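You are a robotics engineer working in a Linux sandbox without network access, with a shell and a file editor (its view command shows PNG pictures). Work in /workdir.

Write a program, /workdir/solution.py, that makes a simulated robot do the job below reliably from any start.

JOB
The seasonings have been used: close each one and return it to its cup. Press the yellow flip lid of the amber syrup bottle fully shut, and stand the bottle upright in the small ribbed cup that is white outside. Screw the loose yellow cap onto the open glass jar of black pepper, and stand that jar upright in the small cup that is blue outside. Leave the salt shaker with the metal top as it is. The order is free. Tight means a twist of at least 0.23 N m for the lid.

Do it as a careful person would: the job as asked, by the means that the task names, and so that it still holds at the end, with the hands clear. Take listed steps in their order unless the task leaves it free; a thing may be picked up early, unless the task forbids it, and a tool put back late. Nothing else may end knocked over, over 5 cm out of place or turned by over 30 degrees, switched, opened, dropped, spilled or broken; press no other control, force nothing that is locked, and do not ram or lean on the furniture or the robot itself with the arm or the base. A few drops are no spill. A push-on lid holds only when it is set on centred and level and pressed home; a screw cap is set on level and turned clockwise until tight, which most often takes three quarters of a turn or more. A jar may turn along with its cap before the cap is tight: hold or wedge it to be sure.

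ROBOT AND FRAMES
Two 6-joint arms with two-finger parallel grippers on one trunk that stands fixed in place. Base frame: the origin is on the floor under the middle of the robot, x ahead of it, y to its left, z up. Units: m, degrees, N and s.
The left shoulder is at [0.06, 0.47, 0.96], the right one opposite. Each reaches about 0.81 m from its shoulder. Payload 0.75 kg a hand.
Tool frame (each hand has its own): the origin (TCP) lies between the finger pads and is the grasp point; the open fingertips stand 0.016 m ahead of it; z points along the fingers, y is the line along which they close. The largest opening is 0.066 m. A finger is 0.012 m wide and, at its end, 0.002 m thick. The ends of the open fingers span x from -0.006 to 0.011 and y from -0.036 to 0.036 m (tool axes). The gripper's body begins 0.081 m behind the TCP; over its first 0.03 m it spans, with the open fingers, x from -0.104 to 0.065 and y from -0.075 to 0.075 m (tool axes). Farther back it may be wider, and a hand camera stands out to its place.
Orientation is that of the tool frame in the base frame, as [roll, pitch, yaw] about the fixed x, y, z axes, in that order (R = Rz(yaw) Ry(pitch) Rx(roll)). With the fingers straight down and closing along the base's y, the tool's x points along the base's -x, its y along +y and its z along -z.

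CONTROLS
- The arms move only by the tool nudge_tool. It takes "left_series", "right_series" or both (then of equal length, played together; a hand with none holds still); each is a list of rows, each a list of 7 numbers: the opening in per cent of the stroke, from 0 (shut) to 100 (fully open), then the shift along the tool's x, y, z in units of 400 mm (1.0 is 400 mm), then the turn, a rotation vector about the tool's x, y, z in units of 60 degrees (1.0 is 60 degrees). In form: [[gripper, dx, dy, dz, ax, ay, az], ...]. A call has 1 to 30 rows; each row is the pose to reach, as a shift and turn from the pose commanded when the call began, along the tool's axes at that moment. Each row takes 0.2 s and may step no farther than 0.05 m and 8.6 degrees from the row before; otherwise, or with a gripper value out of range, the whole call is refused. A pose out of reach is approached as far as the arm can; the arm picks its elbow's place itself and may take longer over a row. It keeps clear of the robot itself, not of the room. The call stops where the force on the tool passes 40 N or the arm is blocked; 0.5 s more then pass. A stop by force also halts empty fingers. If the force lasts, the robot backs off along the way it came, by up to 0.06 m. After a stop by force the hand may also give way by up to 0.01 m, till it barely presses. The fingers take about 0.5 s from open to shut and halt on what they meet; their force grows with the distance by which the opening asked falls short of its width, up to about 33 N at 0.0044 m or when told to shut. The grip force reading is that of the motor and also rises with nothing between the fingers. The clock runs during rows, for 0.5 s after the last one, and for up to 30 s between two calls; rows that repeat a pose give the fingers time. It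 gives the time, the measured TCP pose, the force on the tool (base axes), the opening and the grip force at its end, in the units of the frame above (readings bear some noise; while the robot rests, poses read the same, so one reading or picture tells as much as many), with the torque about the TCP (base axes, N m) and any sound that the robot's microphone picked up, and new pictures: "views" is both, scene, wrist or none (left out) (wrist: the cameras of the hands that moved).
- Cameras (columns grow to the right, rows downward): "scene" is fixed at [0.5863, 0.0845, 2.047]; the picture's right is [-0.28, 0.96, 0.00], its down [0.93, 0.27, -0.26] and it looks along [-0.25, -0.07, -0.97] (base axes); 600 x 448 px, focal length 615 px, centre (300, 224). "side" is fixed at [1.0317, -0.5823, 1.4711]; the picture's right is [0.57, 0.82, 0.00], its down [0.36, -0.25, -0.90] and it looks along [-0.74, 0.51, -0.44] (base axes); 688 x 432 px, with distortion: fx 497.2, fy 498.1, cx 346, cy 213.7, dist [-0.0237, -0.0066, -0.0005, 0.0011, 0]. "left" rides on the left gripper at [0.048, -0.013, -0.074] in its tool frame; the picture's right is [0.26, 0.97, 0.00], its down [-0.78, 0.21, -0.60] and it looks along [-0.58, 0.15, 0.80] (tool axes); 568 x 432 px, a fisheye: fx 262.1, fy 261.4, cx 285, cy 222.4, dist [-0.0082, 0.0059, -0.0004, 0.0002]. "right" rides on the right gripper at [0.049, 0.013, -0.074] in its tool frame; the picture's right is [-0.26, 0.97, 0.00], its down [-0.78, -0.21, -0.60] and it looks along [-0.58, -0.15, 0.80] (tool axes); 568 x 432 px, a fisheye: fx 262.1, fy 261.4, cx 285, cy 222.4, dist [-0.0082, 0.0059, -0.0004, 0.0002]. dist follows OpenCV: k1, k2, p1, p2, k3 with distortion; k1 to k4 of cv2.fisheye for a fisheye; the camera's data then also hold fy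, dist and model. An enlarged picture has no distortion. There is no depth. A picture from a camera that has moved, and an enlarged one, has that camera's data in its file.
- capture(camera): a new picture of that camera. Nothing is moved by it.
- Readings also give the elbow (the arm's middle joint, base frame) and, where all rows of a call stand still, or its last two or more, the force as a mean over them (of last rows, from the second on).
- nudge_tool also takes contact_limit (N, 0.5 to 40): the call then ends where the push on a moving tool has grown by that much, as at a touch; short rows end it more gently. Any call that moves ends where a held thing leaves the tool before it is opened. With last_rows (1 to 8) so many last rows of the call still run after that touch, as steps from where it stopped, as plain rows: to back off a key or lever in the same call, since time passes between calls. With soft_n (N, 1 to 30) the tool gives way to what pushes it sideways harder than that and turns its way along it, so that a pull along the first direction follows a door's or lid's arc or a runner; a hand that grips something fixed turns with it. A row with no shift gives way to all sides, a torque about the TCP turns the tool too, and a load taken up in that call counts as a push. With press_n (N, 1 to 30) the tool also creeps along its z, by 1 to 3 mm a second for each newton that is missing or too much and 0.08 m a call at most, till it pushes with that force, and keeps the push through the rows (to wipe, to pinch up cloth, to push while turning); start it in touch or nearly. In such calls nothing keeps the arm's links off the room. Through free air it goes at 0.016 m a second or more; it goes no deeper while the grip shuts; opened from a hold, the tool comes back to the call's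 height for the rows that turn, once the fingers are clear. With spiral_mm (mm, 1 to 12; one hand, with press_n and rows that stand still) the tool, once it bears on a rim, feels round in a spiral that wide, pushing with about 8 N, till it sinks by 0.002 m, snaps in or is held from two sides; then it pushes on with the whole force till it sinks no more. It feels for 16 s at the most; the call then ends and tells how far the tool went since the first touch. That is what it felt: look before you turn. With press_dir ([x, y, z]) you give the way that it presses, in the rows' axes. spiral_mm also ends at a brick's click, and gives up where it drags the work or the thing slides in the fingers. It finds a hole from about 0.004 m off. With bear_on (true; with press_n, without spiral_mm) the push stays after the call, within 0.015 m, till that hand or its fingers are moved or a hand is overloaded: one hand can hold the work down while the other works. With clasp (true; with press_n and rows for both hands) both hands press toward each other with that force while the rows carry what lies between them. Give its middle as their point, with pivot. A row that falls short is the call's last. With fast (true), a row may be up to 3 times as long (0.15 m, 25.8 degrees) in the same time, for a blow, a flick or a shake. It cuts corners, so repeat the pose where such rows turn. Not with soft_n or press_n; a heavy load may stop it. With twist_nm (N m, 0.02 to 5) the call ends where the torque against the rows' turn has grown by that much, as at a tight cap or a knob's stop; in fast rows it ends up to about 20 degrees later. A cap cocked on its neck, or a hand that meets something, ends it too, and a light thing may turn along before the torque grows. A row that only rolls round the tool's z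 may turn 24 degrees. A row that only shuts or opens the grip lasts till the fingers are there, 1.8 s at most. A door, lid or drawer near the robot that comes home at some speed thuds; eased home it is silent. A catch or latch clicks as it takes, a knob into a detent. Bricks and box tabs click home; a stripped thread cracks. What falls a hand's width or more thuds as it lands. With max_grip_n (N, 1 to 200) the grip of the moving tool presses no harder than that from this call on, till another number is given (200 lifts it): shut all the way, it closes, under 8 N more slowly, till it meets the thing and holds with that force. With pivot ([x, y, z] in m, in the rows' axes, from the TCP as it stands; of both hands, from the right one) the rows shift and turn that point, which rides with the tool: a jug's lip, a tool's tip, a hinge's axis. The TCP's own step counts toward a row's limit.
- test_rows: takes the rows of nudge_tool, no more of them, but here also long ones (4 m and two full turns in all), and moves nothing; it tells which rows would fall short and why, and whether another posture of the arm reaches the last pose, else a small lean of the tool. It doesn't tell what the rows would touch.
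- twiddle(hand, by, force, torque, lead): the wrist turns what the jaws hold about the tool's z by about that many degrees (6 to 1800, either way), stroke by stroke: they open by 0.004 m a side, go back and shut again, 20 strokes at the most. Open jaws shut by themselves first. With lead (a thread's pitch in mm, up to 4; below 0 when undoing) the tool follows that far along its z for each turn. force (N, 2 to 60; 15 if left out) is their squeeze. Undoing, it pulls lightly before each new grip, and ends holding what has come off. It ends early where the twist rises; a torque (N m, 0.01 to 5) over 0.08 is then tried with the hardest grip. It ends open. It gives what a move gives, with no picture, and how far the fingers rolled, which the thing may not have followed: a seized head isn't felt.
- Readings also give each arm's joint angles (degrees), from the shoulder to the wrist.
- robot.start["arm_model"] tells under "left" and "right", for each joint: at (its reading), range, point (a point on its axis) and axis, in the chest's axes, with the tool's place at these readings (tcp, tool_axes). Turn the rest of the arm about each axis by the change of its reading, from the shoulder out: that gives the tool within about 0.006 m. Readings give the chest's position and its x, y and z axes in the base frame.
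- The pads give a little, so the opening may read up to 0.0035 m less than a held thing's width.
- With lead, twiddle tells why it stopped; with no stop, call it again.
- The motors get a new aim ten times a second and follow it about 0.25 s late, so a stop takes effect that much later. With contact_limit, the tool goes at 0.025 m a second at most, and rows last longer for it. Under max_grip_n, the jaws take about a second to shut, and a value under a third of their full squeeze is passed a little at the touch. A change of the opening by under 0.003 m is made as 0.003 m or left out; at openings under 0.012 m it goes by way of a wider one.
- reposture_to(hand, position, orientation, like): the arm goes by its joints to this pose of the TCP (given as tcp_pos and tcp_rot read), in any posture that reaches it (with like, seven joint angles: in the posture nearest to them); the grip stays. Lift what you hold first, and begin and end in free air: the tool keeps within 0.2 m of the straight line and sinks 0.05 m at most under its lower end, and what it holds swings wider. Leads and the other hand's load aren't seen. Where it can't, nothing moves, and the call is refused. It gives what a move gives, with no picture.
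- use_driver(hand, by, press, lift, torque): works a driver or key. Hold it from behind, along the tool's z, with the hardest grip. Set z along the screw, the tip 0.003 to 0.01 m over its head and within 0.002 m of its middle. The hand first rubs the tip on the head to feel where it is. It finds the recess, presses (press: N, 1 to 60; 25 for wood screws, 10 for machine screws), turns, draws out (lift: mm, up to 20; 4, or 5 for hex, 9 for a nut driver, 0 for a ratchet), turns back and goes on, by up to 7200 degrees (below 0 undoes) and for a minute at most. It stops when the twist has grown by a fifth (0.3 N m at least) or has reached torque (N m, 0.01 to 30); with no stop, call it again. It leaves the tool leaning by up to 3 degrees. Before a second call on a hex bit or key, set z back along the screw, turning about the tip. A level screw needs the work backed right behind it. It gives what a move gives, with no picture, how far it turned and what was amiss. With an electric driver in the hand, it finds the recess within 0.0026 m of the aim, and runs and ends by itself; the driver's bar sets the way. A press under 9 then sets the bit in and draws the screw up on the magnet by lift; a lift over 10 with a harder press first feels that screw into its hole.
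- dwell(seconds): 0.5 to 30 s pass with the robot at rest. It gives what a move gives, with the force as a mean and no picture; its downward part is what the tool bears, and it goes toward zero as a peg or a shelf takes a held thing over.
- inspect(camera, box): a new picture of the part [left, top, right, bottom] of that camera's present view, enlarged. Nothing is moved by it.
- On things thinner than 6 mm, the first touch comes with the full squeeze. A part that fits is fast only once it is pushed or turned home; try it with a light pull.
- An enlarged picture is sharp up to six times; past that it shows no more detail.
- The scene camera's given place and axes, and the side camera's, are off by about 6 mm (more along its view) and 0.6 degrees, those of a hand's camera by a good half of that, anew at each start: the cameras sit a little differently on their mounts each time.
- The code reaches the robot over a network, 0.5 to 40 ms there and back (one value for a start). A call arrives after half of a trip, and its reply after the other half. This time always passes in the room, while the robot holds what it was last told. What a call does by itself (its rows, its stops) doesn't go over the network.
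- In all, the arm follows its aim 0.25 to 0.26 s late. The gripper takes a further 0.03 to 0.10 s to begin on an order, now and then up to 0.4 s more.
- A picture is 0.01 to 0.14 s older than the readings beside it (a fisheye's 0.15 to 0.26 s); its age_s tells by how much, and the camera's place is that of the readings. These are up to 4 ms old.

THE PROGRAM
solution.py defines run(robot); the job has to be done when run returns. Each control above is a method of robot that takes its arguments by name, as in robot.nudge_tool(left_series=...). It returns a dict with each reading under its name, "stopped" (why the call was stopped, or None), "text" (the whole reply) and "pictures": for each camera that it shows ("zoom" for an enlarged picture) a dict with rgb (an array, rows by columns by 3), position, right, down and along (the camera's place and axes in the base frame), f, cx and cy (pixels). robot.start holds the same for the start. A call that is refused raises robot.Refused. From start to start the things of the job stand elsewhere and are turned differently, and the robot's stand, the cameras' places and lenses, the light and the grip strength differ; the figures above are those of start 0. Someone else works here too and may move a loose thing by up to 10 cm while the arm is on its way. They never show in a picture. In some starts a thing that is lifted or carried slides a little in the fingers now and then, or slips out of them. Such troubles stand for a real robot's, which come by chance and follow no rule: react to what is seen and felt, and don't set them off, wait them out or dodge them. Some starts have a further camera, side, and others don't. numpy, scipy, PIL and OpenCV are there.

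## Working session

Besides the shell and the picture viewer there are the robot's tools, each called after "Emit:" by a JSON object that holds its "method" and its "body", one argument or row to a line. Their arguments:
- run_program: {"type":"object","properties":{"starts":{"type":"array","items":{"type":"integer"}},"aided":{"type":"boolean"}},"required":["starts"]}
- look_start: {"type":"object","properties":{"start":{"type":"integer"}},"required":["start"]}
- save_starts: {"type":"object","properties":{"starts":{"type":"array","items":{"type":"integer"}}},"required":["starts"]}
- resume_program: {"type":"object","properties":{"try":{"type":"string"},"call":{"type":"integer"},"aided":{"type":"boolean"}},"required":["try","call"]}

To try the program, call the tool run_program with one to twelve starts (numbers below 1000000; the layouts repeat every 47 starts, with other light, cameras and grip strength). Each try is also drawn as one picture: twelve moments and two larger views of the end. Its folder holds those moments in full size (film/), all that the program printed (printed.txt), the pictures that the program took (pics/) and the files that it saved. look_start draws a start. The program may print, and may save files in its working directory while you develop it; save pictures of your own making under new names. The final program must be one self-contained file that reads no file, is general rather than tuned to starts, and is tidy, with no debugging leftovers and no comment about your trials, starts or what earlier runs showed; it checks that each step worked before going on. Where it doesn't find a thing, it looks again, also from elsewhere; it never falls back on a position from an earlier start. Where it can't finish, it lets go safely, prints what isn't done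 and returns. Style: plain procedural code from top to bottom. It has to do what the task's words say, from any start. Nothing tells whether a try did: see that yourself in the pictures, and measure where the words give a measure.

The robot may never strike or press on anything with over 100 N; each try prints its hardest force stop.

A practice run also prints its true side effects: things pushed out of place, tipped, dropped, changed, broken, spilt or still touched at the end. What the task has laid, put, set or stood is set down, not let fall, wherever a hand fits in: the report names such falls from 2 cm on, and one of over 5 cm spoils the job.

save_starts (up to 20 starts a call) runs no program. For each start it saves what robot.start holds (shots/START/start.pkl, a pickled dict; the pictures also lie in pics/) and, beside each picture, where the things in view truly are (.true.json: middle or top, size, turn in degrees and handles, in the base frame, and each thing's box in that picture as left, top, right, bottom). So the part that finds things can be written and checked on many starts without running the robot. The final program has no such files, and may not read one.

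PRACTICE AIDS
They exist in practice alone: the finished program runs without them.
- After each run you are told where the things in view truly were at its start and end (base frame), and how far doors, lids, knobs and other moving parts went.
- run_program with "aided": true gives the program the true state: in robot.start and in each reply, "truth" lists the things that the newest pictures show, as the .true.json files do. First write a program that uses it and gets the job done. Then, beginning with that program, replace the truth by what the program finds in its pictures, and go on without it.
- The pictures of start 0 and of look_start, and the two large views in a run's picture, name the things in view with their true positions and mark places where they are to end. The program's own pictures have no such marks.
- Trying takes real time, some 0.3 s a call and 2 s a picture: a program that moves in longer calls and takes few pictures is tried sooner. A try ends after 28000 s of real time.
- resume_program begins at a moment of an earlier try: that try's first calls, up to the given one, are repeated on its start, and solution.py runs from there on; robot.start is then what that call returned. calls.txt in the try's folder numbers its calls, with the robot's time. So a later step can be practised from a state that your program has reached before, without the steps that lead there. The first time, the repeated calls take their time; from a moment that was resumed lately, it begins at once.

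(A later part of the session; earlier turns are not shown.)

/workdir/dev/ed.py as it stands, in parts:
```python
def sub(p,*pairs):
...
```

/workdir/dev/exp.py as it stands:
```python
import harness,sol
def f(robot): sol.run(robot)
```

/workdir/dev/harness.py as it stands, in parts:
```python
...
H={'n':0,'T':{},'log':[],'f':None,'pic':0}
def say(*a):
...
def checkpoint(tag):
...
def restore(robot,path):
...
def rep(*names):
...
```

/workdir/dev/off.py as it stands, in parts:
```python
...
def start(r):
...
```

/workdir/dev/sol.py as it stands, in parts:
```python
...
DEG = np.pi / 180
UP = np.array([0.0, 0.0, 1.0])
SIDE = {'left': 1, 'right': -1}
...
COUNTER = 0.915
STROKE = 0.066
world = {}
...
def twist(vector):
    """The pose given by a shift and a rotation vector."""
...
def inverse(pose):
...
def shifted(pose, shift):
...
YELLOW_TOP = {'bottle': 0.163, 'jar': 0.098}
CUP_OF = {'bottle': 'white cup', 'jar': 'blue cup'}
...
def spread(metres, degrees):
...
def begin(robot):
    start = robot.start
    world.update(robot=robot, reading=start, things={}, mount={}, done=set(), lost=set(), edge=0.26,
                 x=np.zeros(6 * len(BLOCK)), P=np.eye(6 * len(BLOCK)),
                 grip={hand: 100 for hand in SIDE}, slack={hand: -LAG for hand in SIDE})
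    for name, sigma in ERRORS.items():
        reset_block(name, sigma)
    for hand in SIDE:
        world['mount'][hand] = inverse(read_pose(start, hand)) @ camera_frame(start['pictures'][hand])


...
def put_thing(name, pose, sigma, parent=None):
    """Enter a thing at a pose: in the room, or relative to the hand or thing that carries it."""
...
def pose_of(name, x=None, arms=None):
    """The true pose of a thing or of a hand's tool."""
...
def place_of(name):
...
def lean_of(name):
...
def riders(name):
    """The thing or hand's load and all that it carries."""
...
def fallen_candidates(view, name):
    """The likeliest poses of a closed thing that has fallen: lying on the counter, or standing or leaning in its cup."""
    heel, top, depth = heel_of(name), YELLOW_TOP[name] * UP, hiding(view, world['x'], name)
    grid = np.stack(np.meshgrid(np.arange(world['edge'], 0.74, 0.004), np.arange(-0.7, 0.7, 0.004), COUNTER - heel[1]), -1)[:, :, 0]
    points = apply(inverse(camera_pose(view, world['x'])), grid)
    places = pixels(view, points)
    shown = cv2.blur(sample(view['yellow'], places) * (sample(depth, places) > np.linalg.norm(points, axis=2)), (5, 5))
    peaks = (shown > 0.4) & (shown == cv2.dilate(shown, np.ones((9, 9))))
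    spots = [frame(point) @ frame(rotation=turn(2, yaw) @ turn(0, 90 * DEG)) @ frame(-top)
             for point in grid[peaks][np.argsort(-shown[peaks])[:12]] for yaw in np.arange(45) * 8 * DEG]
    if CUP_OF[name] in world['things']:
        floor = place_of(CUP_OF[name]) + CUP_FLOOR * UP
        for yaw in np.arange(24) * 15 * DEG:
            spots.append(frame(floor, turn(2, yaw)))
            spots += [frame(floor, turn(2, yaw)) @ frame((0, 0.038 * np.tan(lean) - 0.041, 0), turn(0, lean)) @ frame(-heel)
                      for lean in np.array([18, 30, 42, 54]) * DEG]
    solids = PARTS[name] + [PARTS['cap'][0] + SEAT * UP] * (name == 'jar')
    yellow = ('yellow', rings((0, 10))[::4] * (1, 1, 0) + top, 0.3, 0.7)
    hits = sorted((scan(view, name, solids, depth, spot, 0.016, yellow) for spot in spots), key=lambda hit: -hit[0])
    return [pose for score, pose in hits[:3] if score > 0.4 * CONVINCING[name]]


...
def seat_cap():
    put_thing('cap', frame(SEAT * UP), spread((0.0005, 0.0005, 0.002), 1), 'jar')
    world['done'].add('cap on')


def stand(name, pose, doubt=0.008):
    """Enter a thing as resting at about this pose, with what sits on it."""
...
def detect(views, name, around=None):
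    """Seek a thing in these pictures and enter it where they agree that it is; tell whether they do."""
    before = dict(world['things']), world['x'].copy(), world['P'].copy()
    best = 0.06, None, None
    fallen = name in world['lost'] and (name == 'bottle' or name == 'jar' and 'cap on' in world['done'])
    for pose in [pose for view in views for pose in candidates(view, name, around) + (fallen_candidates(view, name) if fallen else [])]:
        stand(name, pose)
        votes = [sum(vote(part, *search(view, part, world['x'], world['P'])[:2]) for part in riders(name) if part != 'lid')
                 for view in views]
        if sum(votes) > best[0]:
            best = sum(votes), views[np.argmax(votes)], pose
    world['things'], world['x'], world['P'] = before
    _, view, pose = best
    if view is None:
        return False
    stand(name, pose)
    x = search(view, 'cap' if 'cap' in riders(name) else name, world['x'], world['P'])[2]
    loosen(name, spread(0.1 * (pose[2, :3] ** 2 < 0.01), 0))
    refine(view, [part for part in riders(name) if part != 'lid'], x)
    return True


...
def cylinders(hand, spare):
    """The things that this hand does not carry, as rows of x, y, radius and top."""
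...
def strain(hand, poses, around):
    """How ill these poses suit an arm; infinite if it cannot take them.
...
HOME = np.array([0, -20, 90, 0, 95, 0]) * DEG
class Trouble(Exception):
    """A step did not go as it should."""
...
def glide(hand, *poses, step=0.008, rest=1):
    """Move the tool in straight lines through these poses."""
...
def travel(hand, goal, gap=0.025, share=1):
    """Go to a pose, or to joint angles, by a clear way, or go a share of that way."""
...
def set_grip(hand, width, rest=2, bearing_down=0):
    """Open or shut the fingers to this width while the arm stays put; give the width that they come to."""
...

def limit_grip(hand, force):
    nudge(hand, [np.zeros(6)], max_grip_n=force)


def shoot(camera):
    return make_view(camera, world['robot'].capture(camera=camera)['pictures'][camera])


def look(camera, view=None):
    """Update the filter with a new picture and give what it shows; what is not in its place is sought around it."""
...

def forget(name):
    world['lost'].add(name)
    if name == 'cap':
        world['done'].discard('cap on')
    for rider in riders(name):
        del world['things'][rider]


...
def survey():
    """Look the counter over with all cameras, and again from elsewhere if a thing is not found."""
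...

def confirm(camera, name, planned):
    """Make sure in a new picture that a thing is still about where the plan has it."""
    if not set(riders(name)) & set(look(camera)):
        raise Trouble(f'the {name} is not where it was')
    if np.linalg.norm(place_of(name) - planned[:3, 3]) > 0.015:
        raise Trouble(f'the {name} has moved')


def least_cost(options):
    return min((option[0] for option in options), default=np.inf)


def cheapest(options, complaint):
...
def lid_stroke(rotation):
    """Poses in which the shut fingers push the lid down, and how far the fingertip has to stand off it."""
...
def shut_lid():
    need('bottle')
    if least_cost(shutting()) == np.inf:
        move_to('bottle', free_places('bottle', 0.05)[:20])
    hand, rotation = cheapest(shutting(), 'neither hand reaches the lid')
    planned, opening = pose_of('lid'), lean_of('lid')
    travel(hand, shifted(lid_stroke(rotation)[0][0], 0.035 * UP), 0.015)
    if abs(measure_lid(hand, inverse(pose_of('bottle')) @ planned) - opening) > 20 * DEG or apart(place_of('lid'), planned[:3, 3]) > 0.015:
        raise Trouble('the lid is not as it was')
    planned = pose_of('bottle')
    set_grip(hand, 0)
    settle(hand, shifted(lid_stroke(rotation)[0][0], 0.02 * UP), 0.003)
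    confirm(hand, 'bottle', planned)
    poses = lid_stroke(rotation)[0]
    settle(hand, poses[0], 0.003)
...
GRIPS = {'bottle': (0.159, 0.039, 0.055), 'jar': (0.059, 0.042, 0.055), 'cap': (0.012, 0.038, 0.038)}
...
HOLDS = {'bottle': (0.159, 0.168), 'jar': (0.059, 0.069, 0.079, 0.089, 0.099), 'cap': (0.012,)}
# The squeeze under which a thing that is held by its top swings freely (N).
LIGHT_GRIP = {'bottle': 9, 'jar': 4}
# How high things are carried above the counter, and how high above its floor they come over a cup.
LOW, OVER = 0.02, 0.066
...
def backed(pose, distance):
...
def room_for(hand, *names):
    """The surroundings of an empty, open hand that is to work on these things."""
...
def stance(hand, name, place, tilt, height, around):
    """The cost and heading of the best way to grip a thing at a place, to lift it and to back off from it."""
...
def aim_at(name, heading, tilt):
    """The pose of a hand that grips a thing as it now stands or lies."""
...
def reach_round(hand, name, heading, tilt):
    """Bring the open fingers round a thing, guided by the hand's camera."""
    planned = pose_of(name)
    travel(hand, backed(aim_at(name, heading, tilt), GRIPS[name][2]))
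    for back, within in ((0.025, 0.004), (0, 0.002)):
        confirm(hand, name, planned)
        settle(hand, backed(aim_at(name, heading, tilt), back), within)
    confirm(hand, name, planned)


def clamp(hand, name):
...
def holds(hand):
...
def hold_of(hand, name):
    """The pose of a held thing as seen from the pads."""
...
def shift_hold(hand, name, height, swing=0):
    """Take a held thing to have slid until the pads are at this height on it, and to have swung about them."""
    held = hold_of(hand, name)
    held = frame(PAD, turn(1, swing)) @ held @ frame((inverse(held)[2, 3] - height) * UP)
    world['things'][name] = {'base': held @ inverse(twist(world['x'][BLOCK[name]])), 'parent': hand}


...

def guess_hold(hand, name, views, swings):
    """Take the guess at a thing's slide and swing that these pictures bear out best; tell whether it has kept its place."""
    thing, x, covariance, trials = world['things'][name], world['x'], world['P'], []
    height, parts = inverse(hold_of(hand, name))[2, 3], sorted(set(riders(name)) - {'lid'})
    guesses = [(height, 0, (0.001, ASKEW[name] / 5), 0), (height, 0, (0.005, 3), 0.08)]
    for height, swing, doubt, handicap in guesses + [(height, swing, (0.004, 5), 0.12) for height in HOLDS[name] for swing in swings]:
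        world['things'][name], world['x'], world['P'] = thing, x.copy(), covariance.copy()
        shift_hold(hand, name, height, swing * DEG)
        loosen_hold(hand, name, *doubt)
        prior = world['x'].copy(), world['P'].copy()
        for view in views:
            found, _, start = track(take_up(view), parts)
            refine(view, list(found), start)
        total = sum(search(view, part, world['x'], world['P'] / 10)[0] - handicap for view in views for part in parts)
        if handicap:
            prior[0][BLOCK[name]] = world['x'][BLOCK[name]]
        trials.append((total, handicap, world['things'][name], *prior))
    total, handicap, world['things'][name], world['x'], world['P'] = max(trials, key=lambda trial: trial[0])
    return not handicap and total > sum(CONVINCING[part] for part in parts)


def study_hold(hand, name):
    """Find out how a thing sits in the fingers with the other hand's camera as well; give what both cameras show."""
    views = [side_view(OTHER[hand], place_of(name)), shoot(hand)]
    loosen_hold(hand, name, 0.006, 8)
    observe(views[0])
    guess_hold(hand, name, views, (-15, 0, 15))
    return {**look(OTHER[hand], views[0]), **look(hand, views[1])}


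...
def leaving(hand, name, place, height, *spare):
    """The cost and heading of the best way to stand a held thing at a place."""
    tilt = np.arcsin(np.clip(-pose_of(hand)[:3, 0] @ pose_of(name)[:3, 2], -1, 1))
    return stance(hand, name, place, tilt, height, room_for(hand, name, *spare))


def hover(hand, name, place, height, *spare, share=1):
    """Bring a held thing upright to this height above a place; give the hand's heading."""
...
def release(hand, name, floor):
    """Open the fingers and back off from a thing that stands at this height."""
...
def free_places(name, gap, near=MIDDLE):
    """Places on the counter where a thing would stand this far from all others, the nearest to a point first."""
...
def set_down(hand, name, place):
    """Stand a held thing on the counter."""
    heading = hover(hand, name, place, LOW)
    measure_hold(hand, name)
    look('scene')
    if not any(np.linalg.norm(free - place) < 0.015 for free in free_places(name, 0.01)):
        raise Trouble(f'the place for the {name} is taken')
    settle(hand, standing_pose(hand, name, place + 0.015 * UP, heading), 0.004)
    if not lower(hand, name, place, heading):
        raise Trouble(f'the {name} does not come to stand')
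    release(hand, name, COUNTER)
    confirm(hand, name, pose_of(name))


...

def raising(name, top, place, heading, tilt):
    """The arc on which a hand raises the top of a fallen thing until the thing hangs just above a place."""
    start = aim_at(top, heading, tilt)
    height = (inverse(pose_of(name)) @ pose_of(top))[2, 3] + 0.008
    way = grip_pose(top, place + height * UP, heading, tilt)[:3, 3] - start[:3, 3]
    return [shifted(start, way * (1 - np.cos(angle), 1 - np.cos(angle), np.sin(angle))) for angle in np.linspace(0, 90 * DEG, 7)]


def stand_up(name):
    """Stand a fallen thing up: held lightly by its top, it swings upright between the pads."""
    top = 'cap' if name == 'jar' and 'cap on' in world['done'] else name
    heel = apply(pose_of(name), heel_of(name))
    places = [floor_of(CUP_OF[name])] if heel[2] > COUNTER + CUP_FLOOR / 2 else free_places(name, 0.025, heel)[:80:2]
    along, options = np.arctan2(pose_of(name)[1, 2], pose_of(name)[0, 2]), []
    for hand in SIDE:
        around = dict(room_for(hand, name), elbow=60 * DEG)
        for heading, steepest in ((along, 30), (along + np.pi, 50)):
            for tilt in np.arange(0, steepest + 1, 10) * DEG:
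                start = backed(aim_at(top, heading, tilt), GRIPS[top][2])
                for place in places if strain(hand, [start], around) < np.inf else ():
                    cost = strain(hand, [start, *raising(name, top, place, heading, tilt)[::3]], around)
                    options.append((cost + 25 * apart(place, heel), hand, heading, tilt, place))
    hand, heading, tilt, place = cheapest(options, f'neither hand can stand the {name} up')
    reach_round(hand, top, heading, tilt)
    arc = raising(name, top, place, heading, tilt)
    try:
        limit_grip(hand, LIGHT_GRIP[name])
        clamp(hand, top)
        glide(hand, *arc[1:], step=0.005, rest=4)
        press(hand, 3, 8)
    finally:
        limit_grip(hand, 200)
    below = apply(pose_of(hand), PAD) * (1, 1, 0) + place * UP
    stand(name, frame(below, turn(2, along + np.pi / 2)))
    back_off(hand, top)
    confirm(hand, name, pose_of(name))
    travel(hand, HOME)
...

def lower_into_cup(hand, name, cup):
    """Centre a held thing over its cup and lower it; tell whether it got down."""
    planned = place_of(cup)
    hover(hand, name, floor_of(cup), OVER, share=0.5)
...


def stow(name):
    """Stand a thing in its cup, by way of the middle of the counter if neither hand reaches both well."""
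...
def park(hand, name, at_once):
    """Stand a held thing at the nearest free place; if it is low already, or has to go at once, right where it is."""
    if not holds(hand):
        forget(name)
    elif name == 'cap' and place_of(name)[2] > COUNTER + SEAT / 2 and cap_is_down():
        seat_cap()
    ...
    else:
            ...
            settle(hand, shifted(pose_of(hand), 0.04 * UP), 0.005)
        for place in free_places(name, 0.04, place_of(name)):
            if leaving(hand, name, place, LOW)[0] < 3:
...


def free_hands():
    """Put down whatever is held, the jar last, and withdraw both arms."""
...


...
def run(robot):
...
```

```bash
cd /workdir; cp dev/sol.py dev/sol_041.py; cp dev/stub.py solution.py; cat > /tmp/e.py <<'E'
from ed import sub
sub('f_carry.py',
('''# The squeeze under which a thing that is held by its top swings freely (N).
LIGHT_GRIP = {'bottle': 9, 'jar': 4}
''',''),
("def study_hold(hand, name):","def study_hold(hand, name, swings=(-15, 0, 15)):"),
("guess_hold(hand, name, views, (-15, 0, 15))","guess_hold(hand, name, views, swings)"),
('''    tilt = np.arcsin(np.clip(-pose_of(hand)[:3, 0] @ pose_of(name)[:3, 2], -1, 1))
    return stance(hand, name, place, tilt, height, room_for(hand, name, *spare))
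''','''    held = hold_of(hand, name)
    tilt, slid = np.arctan2(-held[0, 2], -held[2, 2]), inverse(held)[2, 3] - GRIPS[name][0]
    return stance(hand, name, place + slid * UP, tilt, height, room_for(hand, name, *spare))
'''),
(("def raising","def lower_into_cup"),'''def nearest_place(hand, name):
    """The nearest free place at which a hand can well stand what it holds."""
    for place in free_places(name, 0.04, pose_of(hand)[:3, 3]):
        if leaving(hand, name, place, LOW)[0] < 3:
            return place
    raise Trouble(f'there is no place for the {name}')


def stand_up(name):
    """Pick a fallen thing up by its top, turn it upright in the air and stand it on the counter."""
    top = 'cap' if name == 'jar' and 'cap on' in world['done'] else name
    along, rise, options = np.arctan2(pose_of(name)[1, 2], pose_of(name)[0, 2]), YELLOW_TOP[name] * UP, []
    for hand in SIDE:
        around = dict(room_for(hand, name), elbow=60 * DEG)
        for upright in np.arange(30, 101, 10) * DEG:
            pose = aim_at(top, along, upright - lean_of(name))
            cost = strain(hand, [backed(pose, GRIPS[top][2]), pose, shifted(pose, rise)], around)
            options.append((cost + abs(upright - 70 * DEG), hand, upright - lean_of(name)))
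    hand, tilt = cheapest(options, f'neither hand can stand the {name} up')
    reach_round(hand, top, along, tilt)
    clamp(hand, top)
    put_thing(name, inverse(pose_of(hand)) @ pose_of(name), spread(0.002, 2), hand)
    glide(hand, shifted(pose_of(hand), rise), step=0.005)
    study_hold(hand, name, range(-90, 1, 15))
    place = nearest_place(hand, name)
    hover(hand, name, place, LOW)
    study_hold(hand, name)
    set_down(hand, name, place)
    travel(hand, HOME)


def need(*names):
    """Make sure that these things are known and upright."""
    look('scene')
    for name in names:
        if name not in world['things']:
            raise Trouble(f'the {name} cannot be found')
        if name in CUP_OF and lean_of(name) > 10 * DEG:
            stand_up(name)


'''),
('''    planned = pose_of(name)
    travel(hand, backed(aim_at(name, heading, tilt), GRIPS[name][2]))
''','''    planned = pose_of(name)
    draw_near(hand, backed(aim_at(name, heading, tilt), GRIPS[name][2]), name)
'''))
sub('c_motion.py',(("def limit_grip","def shoot"),""))
sub('d_task.py',
(("def confirm","def least_cost"),'''def check_place(name, planned):
    if np.linalg.norm(place_of(name) - planned[:3, 3]) > 0.015:
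        raise Trouble(f'the {name} has moved')


def confirm(camera, name, planned):
    """Make sure in a new picture that a thing is still about where the plan has it."""
    if not set(riders(name)) & set(look(camera)):
        raise Trouble(f'the {name} is not where it was')
    check_place(name, planned)


def draw_near(hand, pose, name, gap=0.025):
    """Go to a pose next to a thing, with a look before the last stretch in case something has been moved."""
    planned = pose_of(name)
    travel(hand, pose, gap, share=0.7)
    look('scene')
    look(hand)
    check_place(name, planned)
    travel(hand, pose, gap)


'''))
sub('e_lid.py',("    travel(hand, shifted(lid_stroke(rotation)[0][0], 0.035 * UP), 0.015)","    draw_near(hand, shifted(lid_stroke(rotation)[0][0], 0.035 * UP), 'bottle', 0.015)"))
sub('h_run.py',
('''        forget(name)
    elif name''','''        release(hand, name, COUNTER)
    elif name'''),
(("        for place in free_places(name, 0.04, place_of(name)):","def free_hands"),'''        study_hold(hand, name)
        set_down(hand, name, nearest_place(hand, name))


'''))
E
cd dev; PYTHONPATH=. python /tmp/e.py; bash build.sh; grep -n "heel_of\|LIGHT_GRIP\|limit_grip\|forget(" sol.py
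cat > exp_drop.py <<'E'
import harness,sol
from sol import *
def f(robot):
    rng=np.random.default_rng(int(robot.start['pictures']['scene']['rgb'].sum())%100000)
    inner=sol.lower_into_cup; done=set()
    def g(hand,name,cup):
        if name in done: return inner(hand,name,cup)
        done.add(name)
        lean=rng.choice([-1,1])*rng.uniform(25,35)*DEG; sw=rng.uniform(-15,15)*DEG
        if np.arccos(-pose_of(hand)[2,2])>60*DEG: lean=-abs(lean)
        harness.say('DROP',name,lean/DEG)
        P=shifted(pose_of(hand),-0.04*UP)
        for a in (lean,-lean,lean*0.7):
            try: sol.glide(hand,P@twist((0,0,0,0,a,sw))); break
            except Trouble as t: harness.say(t)
        sol.set_grip(hand,STROKE,rest=5); sol.glide(hand,backed(pose_of(hand),0.03)); sol.set_grip(hand,0)
        raise Trouble('test: let go')
    sol.lower_into_cup=g
    su=sol.stand_up
    def s(name):
        harness.checkpoint('lying%s_%d'%(name,harness.H['n'])); harness.rep(name) if 'truth' in harness.H else 0; su(name)
    sol.stand_up=s
    sol.run(robot)
E
cp exp_drop.py exp.py
```

```text
614:def heel_of(name):
621:    heel, top, depth = heel_of(name), YELLOW_TOP[name] * UP, hiding(view, world['x'], name)
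1041:def forget(name):
1074:                forget(name)
```

Emit:
{"method": "run_program", "body": {
  "starts": [203,204,205],
  "aided": true
}}

```text
start 203: the program ran to its end; ended at 617 s after 339 calls; force stops 0; side effects: spice tipped; spice was dropped, not set down; picture: runs/042_start203/film.png
truly, at the start (base frame, m): cane syrup bottle flip lid middle [0.517, -0.245, 1.102], turned to 80.0 degrees (shut 0.0, open 150.0); cane syrup bottle middle [0.507, -0.229, 0.998], turned -150.0 degrees; fat dish top [0.381, -0.247, 0.923], turned -102.0 degrees; spice jar middle [0.5, -0.119, 0.965], turned 19.0 degrees; ramekin top [0.434, 0.164, 0.923], turned -99.0 degrees; salt shaker middle [0.5, -0.534, 0.959], turned -90.0 degrees; drippings dish middle [0.381, -0.247, 0.938], turned -102.0 degrees; ramekin middle [0.434, 0.164, 0.938], turned -99.0 degrees
truly, at the end (base frame, m): cane syrup bottle flip lid middle [0.38, -0.244, 1.094], turned to -0.0 degrees (shut 0.0, open 150.0); cane syrup bottle middle [0.381, -0.244, 1.006], turned -144.0 degrees; fat dish top [0.381, -0.247, 0.923], turned -102.0 degrees; spice jar middle [0.375, 0.11, 0.937], turned 35.0 degrees; ramekin top [0.434, 0.164, 0.923], turned -99.0 degrees; salt shaker middle [0.5, -0.534, 0.959], turned -90.0 degrees; drippings dish middle [0.381, -0.247, 0.938], turned -102.0 degrees; lid middle [0.349, 0.146, 0.937], turned 35.0 degrees; ramekin middle [0.434, 0.164, 0.938], turned -99.0 degrees
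truly, parts that move: cane syrup bottle flip lid turns from 0 (shut) to 150 (open) degrees: 80 at the start, -0 to 80 on the way, -0 at the end
Starting afresh: test: let go
Starting afresh: test: let go
Starting afresh: the jar is not where it was
Starting afresh: the jar is not where it was
Starting afresh: the jar is not where it was
Not done: the jar is not in the blue cup

start 204: the program ran to its end; ended at 616 s after 352 calls; force stops 0; side effects: spice tipped; spice was dropped, not set down; picture: runs/042_start204/film.png
truly, at the start (base frame, m): cane syrup bottle flip lid middle [0.596, -0.168, 1.102], turned to 80.0 degrees (shut 0.0, open 150.0); cane syrup bottle middle [0.613, -0.176, 0.998], turned 65.0 degrees; fat dish top [0.453, -0.383, 0.923], turned -7.0 degrees; spice jar middle [0.491, -0.068, 0.965], turned 70.0 degrees; ramekin top [0.508, 0.311, 0.923], turned 15.0 degrees; drippings dish middle [0.453, -0.383, 0.938], turned -7.0 degrees; salt shaker middle [0.5, -0.507, 0.959], turned -90.0 degrees; ramekin middle [0.508, 0.311, 0.938], turned 15.0 degrees
truly, at the end (base frame, m): cane syrup bottle flip lid middle [0.453, -0.384, 1.094], turned to -0.0 degrees (shut 0.0, open 150.0); cane syrup bottle middle [0.452, -0.383, 1.006], turned 46.0 degrees; fat dish top [0.453, -0.383, 0.923], turned -7.0 degrees; spice jar middle [0.415, 0.187, 0.937], turned 126.0 degrees; ramekin top [0.508, 0.312, 0.923], turned 16.0 degrees; salt shaker middle [0.5, -0.507, 0.959], turned -90.0 degrees; drippings dish middle [0.453, -0.383, 0.938], turned -7.0 degrees; ramekin middle [0.508, 0.312, 0.938], turned 16.0 degrees; lid middle [0.379, 0.161, 0.937], turned 126.0 degrees
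truly, parts that move: cane syrup bottle flip lid turns from 0 (shut) to 150 (open) degrees: 80 at the start, -0 to 80 on the way, -0 at the end
Starting afresh: test: let go
Putting down: the right arm does not reach
Starting afresh: test: let go
Starting afresh: the jar is not where it was
Starting afresh: the jar is not where it was
Starting afresh: the jar is not where it was
Not done: the jar is not in the blue cup

start 205: the program ran to its end; ended at 770 s after 378 calls; force stops 0; side effects: spice tipped; syrup tipped; spice was dropped, not set down; syrup was dropped, not set down; picture: runs/042_start205/film.png
truly, at the start (base frame, m): cane syrup bottle flip lid middle [0.542, -0.241, 1.102], turned to 80.0 degrees (shut 0.0, open 150.0); cane syrup bottle middle [0.541, -0.26, 0.998], turned -2.0 degrees; fat dish top [0.474, -0.352, 0.923], turned 78.0 degrees; spice jar middle [0.448, -0.077, 0.965], turned 131.0 degrees; ramekin top [0.396, 0.238, 0.923], turned -52.0 degrees; ramekin middle [0.396, 0.238, 0.938], turned -52.0 degrees; drippings dish middle [0.474, -0.352, 0.938], turned 78.0 degrees; salt shaker middle [0.45, -0.547, 0.959], turned -90.0 degrees
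truly, at the end (base frame, m): cane syrup bottle flip lid middle [0.606, -0.445, 0.938], turned to 0.0 degrees (shut 0.0, open 150.0); cane syrup bottle middle [0.617, -0.358, 0.938], turned 173.0 degrees; fat dish top [0.466, -0.358, 0.923], turned 82.0 degrees; spice jar middle [-0.342, 0.985, 0.022], turned 131.0 degrees; ramekin top [0.396, 0.239, 0.923], turned -52.0 degrees; salt shaker middle [0.45, -0.547, 0.959], turned -90.0 degrees; drippings dish middle [0.466, -0.358, 0.938], turned 82.0 degrees; ramekin middle [0.396, 0.239, 0.938], turned -52.0 degrees
truly, parts that move: cane syrup bottle flip lid turns from 0 (shut) to 150 (open) degrees: 80 at the start, -0 to 80 on the way, 0 at the end; disposer button slides from 0 (shut) to 6 (open) mm: -0 at the start, -0 to -0 on the way, -0 at the end
Starting afresh: test: let go
Starting afresh: neither hand can stand the bottle up
Starting afresh: neither hand can stand the bottle up
Starting afresh: neither hand can stand the bottle up
Starting afresh: test: let go
Starting afresh: the jar cannot be found
Starting afresh: neither hand can stand the jar up
Starting afresh: neither hand can stand the jar up
Not done: the bottle is not in the white cup
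Not done: the jar is not in the blue cup
```

```bash
cd /workdir; for d in runs/042_*; do echo == $d; cat $d/printed.txt; grep "DROP\|EST\|stand_up\|DETECT [bj]" $d/log.txt | cut -c1-200; done
```

```text
== runs/042_start203
Starting afresh: test: let go
Starting afresh: test: let go
Starting afresh: the jar is not where it was
Starting afresh: the jar is not where it was
Starting afresh: the jar is not where it was
Not done: the jar is not in the blue cup
[5] DETECT bottle True  bo(0.5 3.0) 2.3s 
[5] DETECT blue cup True  bl(-7.0 4.4) 0.8s 
[21] DETECT jar True  ja(2.3 2.2) 4.6s 
[55] DROP bottle -27.221068651563687
[252] DROP jar -25.817409550869865
[284] DETECT jar False  0.5s 
[310] DETECT jar False  0.5s 
[336] DETECT jar False  0.5s 
== runs/042_start204
Starting afresh: test: let go
Putting down: the right arm does not reach
Starting afresh: test: let go
Starting afresh: the jar is not where it was
Starting afresh: the jar is not where it was
Starting afresh: the jar is not where it was
Not done: the jar is not in the blue cup
[5] DETECT bottle True  bo(8.4 -17.7) 2.1s 
[5] DETECT blue cup True  bl(14.0 -18.1) 0.7s 
[21] DETECT jar True  ja(4.1 -8.8) 8.0s 
[61] DROP bottle -33.809094512468214
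[264] DROP jar -31.687689682563285
[297] DETECT jar False  0.3s 
[321] DETECT jar False  0.3s 
[323] DETECT jar False  0.5s 
[347] DETECT jar False  0.3s 
[349] DETECT jar False  0.4s 
== runs/042_start205
Starting afresh: test: let go
Starting afresh: neither hand can stand the bottle up
Starting afresh: neither hand can stand the bottle up
Starting afresh: neither hand can stand the bottle up
Starting afresh: test: let go
Starting afresh: the jar cannot be found
Starting afresh: neither hand can stand the jar up
Starting afresh: neither hand can stand the jar up
Not done: the bottle is not in the white cup
Not done: the jar is not in the blue cup
[5] DETECT bottle True  bo(-2.6 7.4) 1.9s 
[5] DETECT blue cup False  0.5s 
[21] DETECT blue cup True  bl(-1.0 1.7) 5.6s 
[21] DETECT jar True  ja(-0.6 -2.5) 5.3s 
[62] DROP bottle -25.154133940385137
[88] DETECT bottle True  bo(9.8 73.9) 21.2s 
[89]   EST bottle (616.5 -365.6 937.9) up (-7.9 -56.8) TRUE (617 -358 938) yaw 173 tilt 90
[89] >> stand_up bottle
[109]   EST bottle (617.1 -366.0 937.9) up (-8.0 -56.7) TRUE (617 -358 938) yaw 173 tilt 90
[109] >> stand_up bottle
[129]   EST bottle (616.8 -365.8 937.8) up (-7.9 -56.7) TRUE (617 -358 938) yaw 173 tilt 90
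[129] >> stand_up bottle
[289] DROP jar -25.622380071563697
[315] DETECT jar False  12.0s 
[335] DETECT jar False  23.1s 
[355] DETECT jar True  ja(962.5 -1334.3) 11.4s 
[356]   EST jar (618.8 -399.2 936.0) up (-2.0 -57.3) TRUE (-342 985 22) yaw 131 tilt 90
[356] >> stand_up jar
[376]   EST jar (618.8 -399.2 936.0) up (-2.0 -57.3) TRUE (-342 985 22) yaw 131 tilt 90
[376] >> stand_up jar
```

```bash
cd /workdir; cat > /tmp/e.py <<'E'
from ed import sub
sub('f_carry.py',
(("    along, rise, options = ","    set_down(hand, name, place)\n    travel(hand, HOME)\n\n\ndef need"),'''    along, options = np.arctan2(pose_of(name)[1, 2], pose_of(name)[0, 2]), []
    for hand in SIDE:
        around = dict(room_for(hand, name), elbow=60 * DEG)
        for upright in np.arange(30, 101, 10) * DEG:
            pose = aim_at(top, along, upright - lean_of(name))
            cost = strain(hand, [backed(pose, GRIPS[top][2]), pose, shifted(pose, 2 * LOW * UP)], around)
            options.append((cost + abs(upright - 70 * DEG), hand, upright - lean_of(name)))
    hand, tilt = cheapest(options, f'neither hand can stand the {name} up')
    reach_round(hand, top, along, tilt)
    clamp(hand, top)
    put_thing(name, inverse(pose_of(hand)) @ pose_of(name), spread(0.002, 2), hand)
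    glide(hand, shifted(pose_of(hand), 2 * LOW * UP), step=0.005)
    place = nearest_place(hand, name)
    hover(hand, name, place, 1.5 * LOW)
    study_hold(hand, name, range(-75, 16, 15))
'''))
sub('d_task.py',
('''    if not set(riders(name)) & set(look(camera)):
''','''    if not set(riders(name)) & set(look(camera)):
        world['lost'].add(name)
'''),
('''        travel(hand, HOME)
    scene = observe''','''        travel(hand, HOME)
    for name in sorted(world['lost']):
        forget(name)
    scene = observe'''))
sub('b_vision.py',
('''    peaks = (shown > 0.4)''','''    for x, y, radius, _ in cylinders(None, riders(name)):
        shown[np.hypot(grid[..., 0] - x, grid[..., 1] - y) < radius + 0.005] = 0
    peaks = (shown > 0.4)'''),
('''    stand(name, pose)
    x = search''','''    world['lost'].discard(name)
    stand(name, pose)
    x = search'''))
sub('h_run.py',
('''    if not holds(hand):
''','''    if not holds(hand):
        world['lost'].add(name)
'''))
E
cd dev; PYTHONPATH=. python /tmp/e.py; bash build.sh; cd ..; ls runs/042_*/cp_*; grep -n "seat_cap\|'lost'" dev/sol.py
```

```text
runs/042_start203/cp_bottle_36.pkl
runs/042_start203/cp_bottle_81.pkl
runs/042_start203/cp_cap_192.pkl
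runs/042_start203/cp_capon_118.pkl
runs/042_start203/cp_jar_233.pkl
runs/042_start203/cp_jar_278.pkl
runs/042_start203/cp_jar_304.pkl
runs/042_start203/cp_jar_330.pkl
runs/042_start203/cp_lid_21.pkl
runs/042_start204/cp_bottle_37.pkl
runs/042_start204/cp_bottle_87.pkl
runs/042_start204/cp_cap_200.pkl
runs/042_start204/cp_capon_126.pkl
runs/042_start204/cp_jar_245.pkl
runs/042_start204/cp_jar_291.pkl
runs/042_start204/cp_jar_317.pkl
runs/042_start204/cp_jar_343.pkl
runs/042_start204/cp_lid_21.pkl
runs/042_start205/cp_bottle_108.pkl
runs/042_start205/cp_bottle_128.pkl
runs/042_start205/cp_bottle_37.pkl
runs/042_start205/cp_bottle_88.pkl
runs/042_start205/cp_cap_226.pkl
runs/042_start205/cp_capon_148.pkl
runs/042_start205/cp_jar_270.pkl
runs/042_start205/cp_jar_335.pkl
runs/042_start205/cp_jar_355.pkl
runs/042_start205/cp_jar_375.pkl
runs/042_start205/cp_lid_21.pkl
runs/042_start205/cp_lyingbottle_109.pkl
runs/042_start205/cp_lyingbottle_129.pkl
runs/042_start205/cp_lyingbottle_89.pkl
runs/042_start205/cp_lyingjar_356.pkl
runs/042_start205/cp_lyingjar_376.pkl
666:def seat_cap():
676:        seat_cap()
685:    fallen = name in world['lost'] and (name == 'bottle' or name == 'jar' and 'cap on' in world['done'])
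696:    world['lost'].discard(name)
1045:    world['lost'].add(name)
1091:        seat_cap()
1144:    for name in sorted(world['lost']):
1167:        world['lost'].add(name)
1741:            seat_cap()
1795:        world['lost'].add(name)
1798:        seat_cap()
```

```bash
cd /workdir; cat > /tmp/e.py <<'E'
from ed import sub
sub('d_task.py',
('''def forget(name):
    world['lost'].add(name)
''','''def forget(name):
    """Take a thing out of the filter, so that it is sought anew; a tight cap is sought with its jar."""
    name = 'jar' if name == 'cap' and 'cap' in world['done'] else name
    world['lost'].add(name)
'''))
sub('b_vision.py',
('''    world['done'].add('cap on')
''','''    world['done'].add('cap on')
    world['lost'].discard('cap')
'''))
E
cd dev; PYTHONPATH=. python /tmp/e.py; bash build.sh
cat > exp.py <<'E'
import harness,sol,time
from sol import *
CP={(0.375,0.11):'042_start203/cp_jar_278',(0.415,0.187):'042_start204/cp_jar_291'}
def f(robot):
    harness.restore(robot,'/workdir/runs/042_start203/cp_jar_278.pkl')
    world['lost'].add('jar')
    sol.survey()
    harness.checkpoint('lying_%d'%harness.H['n'])
    sol.stow('jar')
E
```

```text
(no output)
```

Emit:
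{"method": "resume_program", "body": {
  "try": "042_start203",
  "call": 278,
  "aided": true
}}

```text
start 203: the program ran to its end; ended at 514 s after 18 calls; force stops 0; side effects: spice tipped; spice was dropped, not set down; picture: runs/043_start203/film.png
truly, at the start (base frame, m): cane syrup bottle flip lid middle [0.517, -0.245, 1.102], turned to 80.0 degrees (shut 0.0, open 150.0); cane syrup bottle middle [0.507, -0.229, 0.998], turned -150.0 degrees; fat dish top [0.381, -0.247, 0.923], turned -102.0 degrees; spice jar middle [0.5, -0.119, 0.965], turned 19.0 degrees; ramekin top [0.434, 0.164, 0.923], turned -99.0 degrees; salt shaker middle [0.5, -0.534, 0.959], turned -90.0 degrees; drippings dish middle [0.381, -0.247, 0.938], turned -102.0 degrees; ramekin middle [0.434, 0.164, 0.938], turned -99.0 degrees
truly, at the end (base frame, m): cane syrup bottle flip lid middle [0.38, -0.244, 1.094], turned to -0.0 degrees (shut 0.0, open 150.0); cane syrup bottle middle [0.381, -0.244, 1.006], turned -144.0 degrees; fat dish top [0.381, -0.247, 0.923], turned -102.0 degrees; spice jar middle [0.375, 0.11, 0.937], turned 35.0 degrees; ramekin top [0.434, 0.164, 0.923], turned -99.0 degrees; salt shaker middle [0.5, -0.534, 0.959], turned -90.0 degrees; drippings dish middle [0.381, -0.247, 0.938], turned -102.0 degrees; lid middle [0.349, 0.146, 0.937], turned 35.0 degrees; ramekin middle [0.434, 0.164, 0.938], turned -99.0 degrees
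truly, parts that move: cane syrup bottle flip lid turns from 0 (shut) to 150 (open) degrees: 80 at the start, -0 to 80 on the way, -0 at the end
Traceback (most recent call last):
  File "/workdir/dev/harness.py", line 97, in g
    say('>>',name,*[x if isinstance(x,str) else '%.0f'%(x/DEG) for x in a if isinstance(x,(str,float))]); r=f(*a,**k)
                                                                                                            ~^^^^^^^^
  File "/workdir/dev/sol.py", line 1581, in stand_up
    hand, tilt = cheapest(options, f'neither hand can stand the {name} up')
                 ~~~~~~~~^^^^^^^^^^^^^^^^^^^^^^^^^^^^^^^^^^^^^^^^^^^^^^^^^^
  File "/workdir/dev/sol.py", line 1192, in cheapest
    raise Trouble(complaint)
sol.Trouble: neither hand can stand the jar up
```

```bash
cd /workdir; sed -n '/DETECT jar/,$p' runs/043_start203/log.txt | sed 's/| err.*HELD/HELD/; s/| err.*//' | cut -c1-200 | grep -v "LOOK 2[89][0-9] " | head -90
```

```text
[295] DETECT jar True  ja(31.1 -41.4) 14.5s 
      ?jar@.312,.545,0 .45/.4 cap .18/.3 
      ?jar@.373,.144,0 .34/.6 cap .00/.8 .38/.4 cap .22/.9 .42/.4 cap .13/.8 .29/.4 .22/.7 cap .00/1.0 
      ?jar@.407,.069,90 .61/.7 cap .93/1.0 .59/.7 cap .91/.7 .62/.8 cap .95/.6 .25/.3 .50/.9 cap .70/.6 .70/.8 cap .86/.7 
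      ?jar@.407,.071,90 .61/.7 cap .95/1.0 .60/.7 cap .92/.7 .61/.8 cap .96/.7 .28/.3 .47/.9 cap .68/.6 .67/.9 cap .88/.7 
      ?jar@.407,.069,90 .61/.7 cap .93/1.0 .59/.7 cap .91/.7 .62/.8 cap .95/.6 .25/.3 .50/.9 cap .70/.6 .70/.8 cap .86/.7 
      ?jar@.748,.240,0 .40/.6 cap .00/1.0 .49/.5 .28/.6 cap .00/1.0 
      ?jar@.352,.140,0 .63/.5 cap .00/1.0 .37/.3 cap .23/.9 cap .37/.5 .24/.4 .28/.7 cap .00/1.0 
      ?jar@.404,.073,90 .61/.7 cap .95/.9 .60/.7 cap .92/.6 .60/.8 cap .95/.6 .27/.3 .52/.8 cap .66/.6 .67/.9 cap .90/.6 
      ?jar@.404,.072,90 .60/.7 cap .93/.9 .58/.7 cap .94/.6 .60/.8 cap .95/.6 .26/.3 .50/.8 cap .70/.6 .66/.9 cap .88/.7 
      ?jar@.404,.072,90 .62/.7 cap .95/.9 .61/.7 cap .93/.6 .61/.8 cap .96/.6 .26/.3 .50/.8 cap .66/.6 .66/.9 cap .89/.7 
      ?jar@.305,-.060,0 .41/.5 cap .11/.4 .38/.4 cap .00/.4 .29/.6 cap .00/1.0 
      ?jar@.347,.123,0 .36/.6 .39/.4 cap .07/1.0 cap .37/.5 .28/.7 .25/.7 cap .07/1.0 
      ?jar@.402,.077,90 .62/.7 cap .95/.8 .60/.7 cap .93/.5 .63/.8 cap .95/.5 .51/.8 cap .73/.5 .67/.9 cap .92/.6 
      ?jar@.394,.069,90 .58/.7 cap .89/.9 .61/.8 cap .84/.6 .46/.7 cap .90/.6 .50/.8 cap .67/.6 .67/.9 cap .89/.5 
      ?jar@.411,.079,90 .63/.7 cap .90/.8 .62/.7 cap .84/.6 .49/.7 cap .91/.5 .50/.9 cap .72/.6 .64/.9 cap .87/.7 
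      ?jar@.313,-.568,0 .41/.4 cap .15/.3 
      ?jar@.409,.023,0 .04/.6 cap .01/.3 .04/.5 cap .00/.6 .08/.5 cap .00/1.0 .18/.5 cap .04/.3 .13/.7 cap .07/.4 .20/.6 cap .00/1.0 
      ?jar@.342,.086,0 .42/.3 .17/.6 cap .00/1.0 cap .05/.6 .34/.7 cap .18/.4 .31/.6 cap .28/1.0 
      ?jar@.748,-.235,0 .24/.6 cap .00/1.0 .28/.7 cap .00/1.0 .39/.5 cap .11/.4 
      ?jar@.400,.085,90 .63/.7 cap .92/.7 .61/.7 cap .94/.4 .63/.7 cap .94/.5 .54/.8 cap .70/.5 .68/.9 cap .96/.5 
      ?jar@.403,.084,90 .62/.7 cap .87/.6 .61/.8 cap .84/.4 .63/.7 cap .84/.3 .56/.9 cap .77/.5 .61/.9 cap .89/.6 
      ?jar@.390,.077,90 .62/.7 cap .91/.8 .62/.7 cap .83/.5 .54/.7 cap .91/.5 .53/.8 cap .72/.4 .65/.9 cap .87/.5 
      ?jar@.728,-.564,0 .20/.3 .27/.6 cap .15/.4 
      ?jar@.760,-.130,0 .30/.5 cap .00/1.0 .34/.5 cap .00/.8 .22/.3 .54/.5 cap .00/.8 
      ?jar@.404,.073,90 .61/.7 cap .95/.9 .60/.7 cap .92/.6 .60/.8 cap .95/.6 .27/.3 .52/.8 cap .66/.6 .67/.9 cap .90/.6 
      ?jar@.396,.068,90 .59/.7 cap .90/1.0 .61/.7 cap .88/.7 .61/.8 cap .91/.6 .50/.8 cap .69/.5 .68/.9 cap .87/.6 
      ?jar@.384,.060,90 .48/.7 cap .82/1.0 .47/.7 cap .69/.7 .50/.7 cap .79/.6 .39/.8 cap .71/.5 .49/.9 cap .84/.6 
      ?jar@.407,.071,90 cap .95/1.0
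[295] LOOK 279 scene lid .84/.8 blue .85/1.0 cap .86/.8 jar .60/.8 white .71/.5 shaker .41/.9 HELD cap(-4 3 -1) tilt 90/90
[295] CHECKPOINT lying_295
[296] >> stand_up jar
[296] Traceback (most recent call last):
  File "/workdir/dev/harness.py", line 76, in go
    try: f(spy)
         ~^^^^^
  File "/workdir/dev/exp.py", line 9, in f
    sol.stow('jar')
    ~~~~~~~~^^^^^^^
  File "/workdir/dev/sol.py", line 1629, in stow
    need(name, cup)
    ~~~~^^^^^^^^^^^
  File "/workdir/dev/sol.py", line 1600, in need
    stand_up(name)
    ~~~~~~~~^^^^^^
  File "/workdir/dev/harness.py", line 97, in g
    say('>>',name,*[x if isinstance(x,str) else '%.0f'%(x/DEG) for x in a if isinstance(x,(str,float))]); r=f(*a,**k)
                                                                                                            ~^^^^^^^^
  File "/workdir/dev/sol.py", line 1581, in stand_up
    hand, tilt = cheapest(options, f'neither hand can stand the {name} up')
                 ~~~~~~~~^^^^^^^^^^^^^^^^^^^^^^^^^^^^^^^^^^^^^^^^^^^^^^^^^^
  File "/workdir/dev/sol.py", line 1192, in cheapest
    raise Trouble(complaint)
sol.Trouble: neither hand can stand the jar up
```

```bash
cd /workdir; wc -l src/*; cat dev/exp.py; cat dev/exp_full.py; cat dev/stub.py
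```

```text
  297 src/a_model.py
  446 src/b_vision.py
  291 src/c_motion.py
  159 src/d_task.py
   81 src/e_lid.py
  372 src/f_carry.py
  144 src/g_cap.py
   76 src/h_run.py
 1866 total
import harness,sol,time
from sol import *
CP={(0.375,0.11):'042_start203/cp_jar_278',(0.415,0.187):'042_start204/cp_jar_291'}
def f(robot):
    harness.restore(robot,'/workdir/runs/042_start203/cp_jar_278.pkl')
    world['lost'].add('jar')
    sol.survey()
    harness.checkpoint('lying_%d'%harness.H['n'])
    sol.stow('jar')
import harness,sol
def f(robot): sol.run(robot)
import sys
sys.path.insert(0,'/workdir/dev')
def run(robot):
    import harness, exp
    harness.go(robot,exp.f)
```

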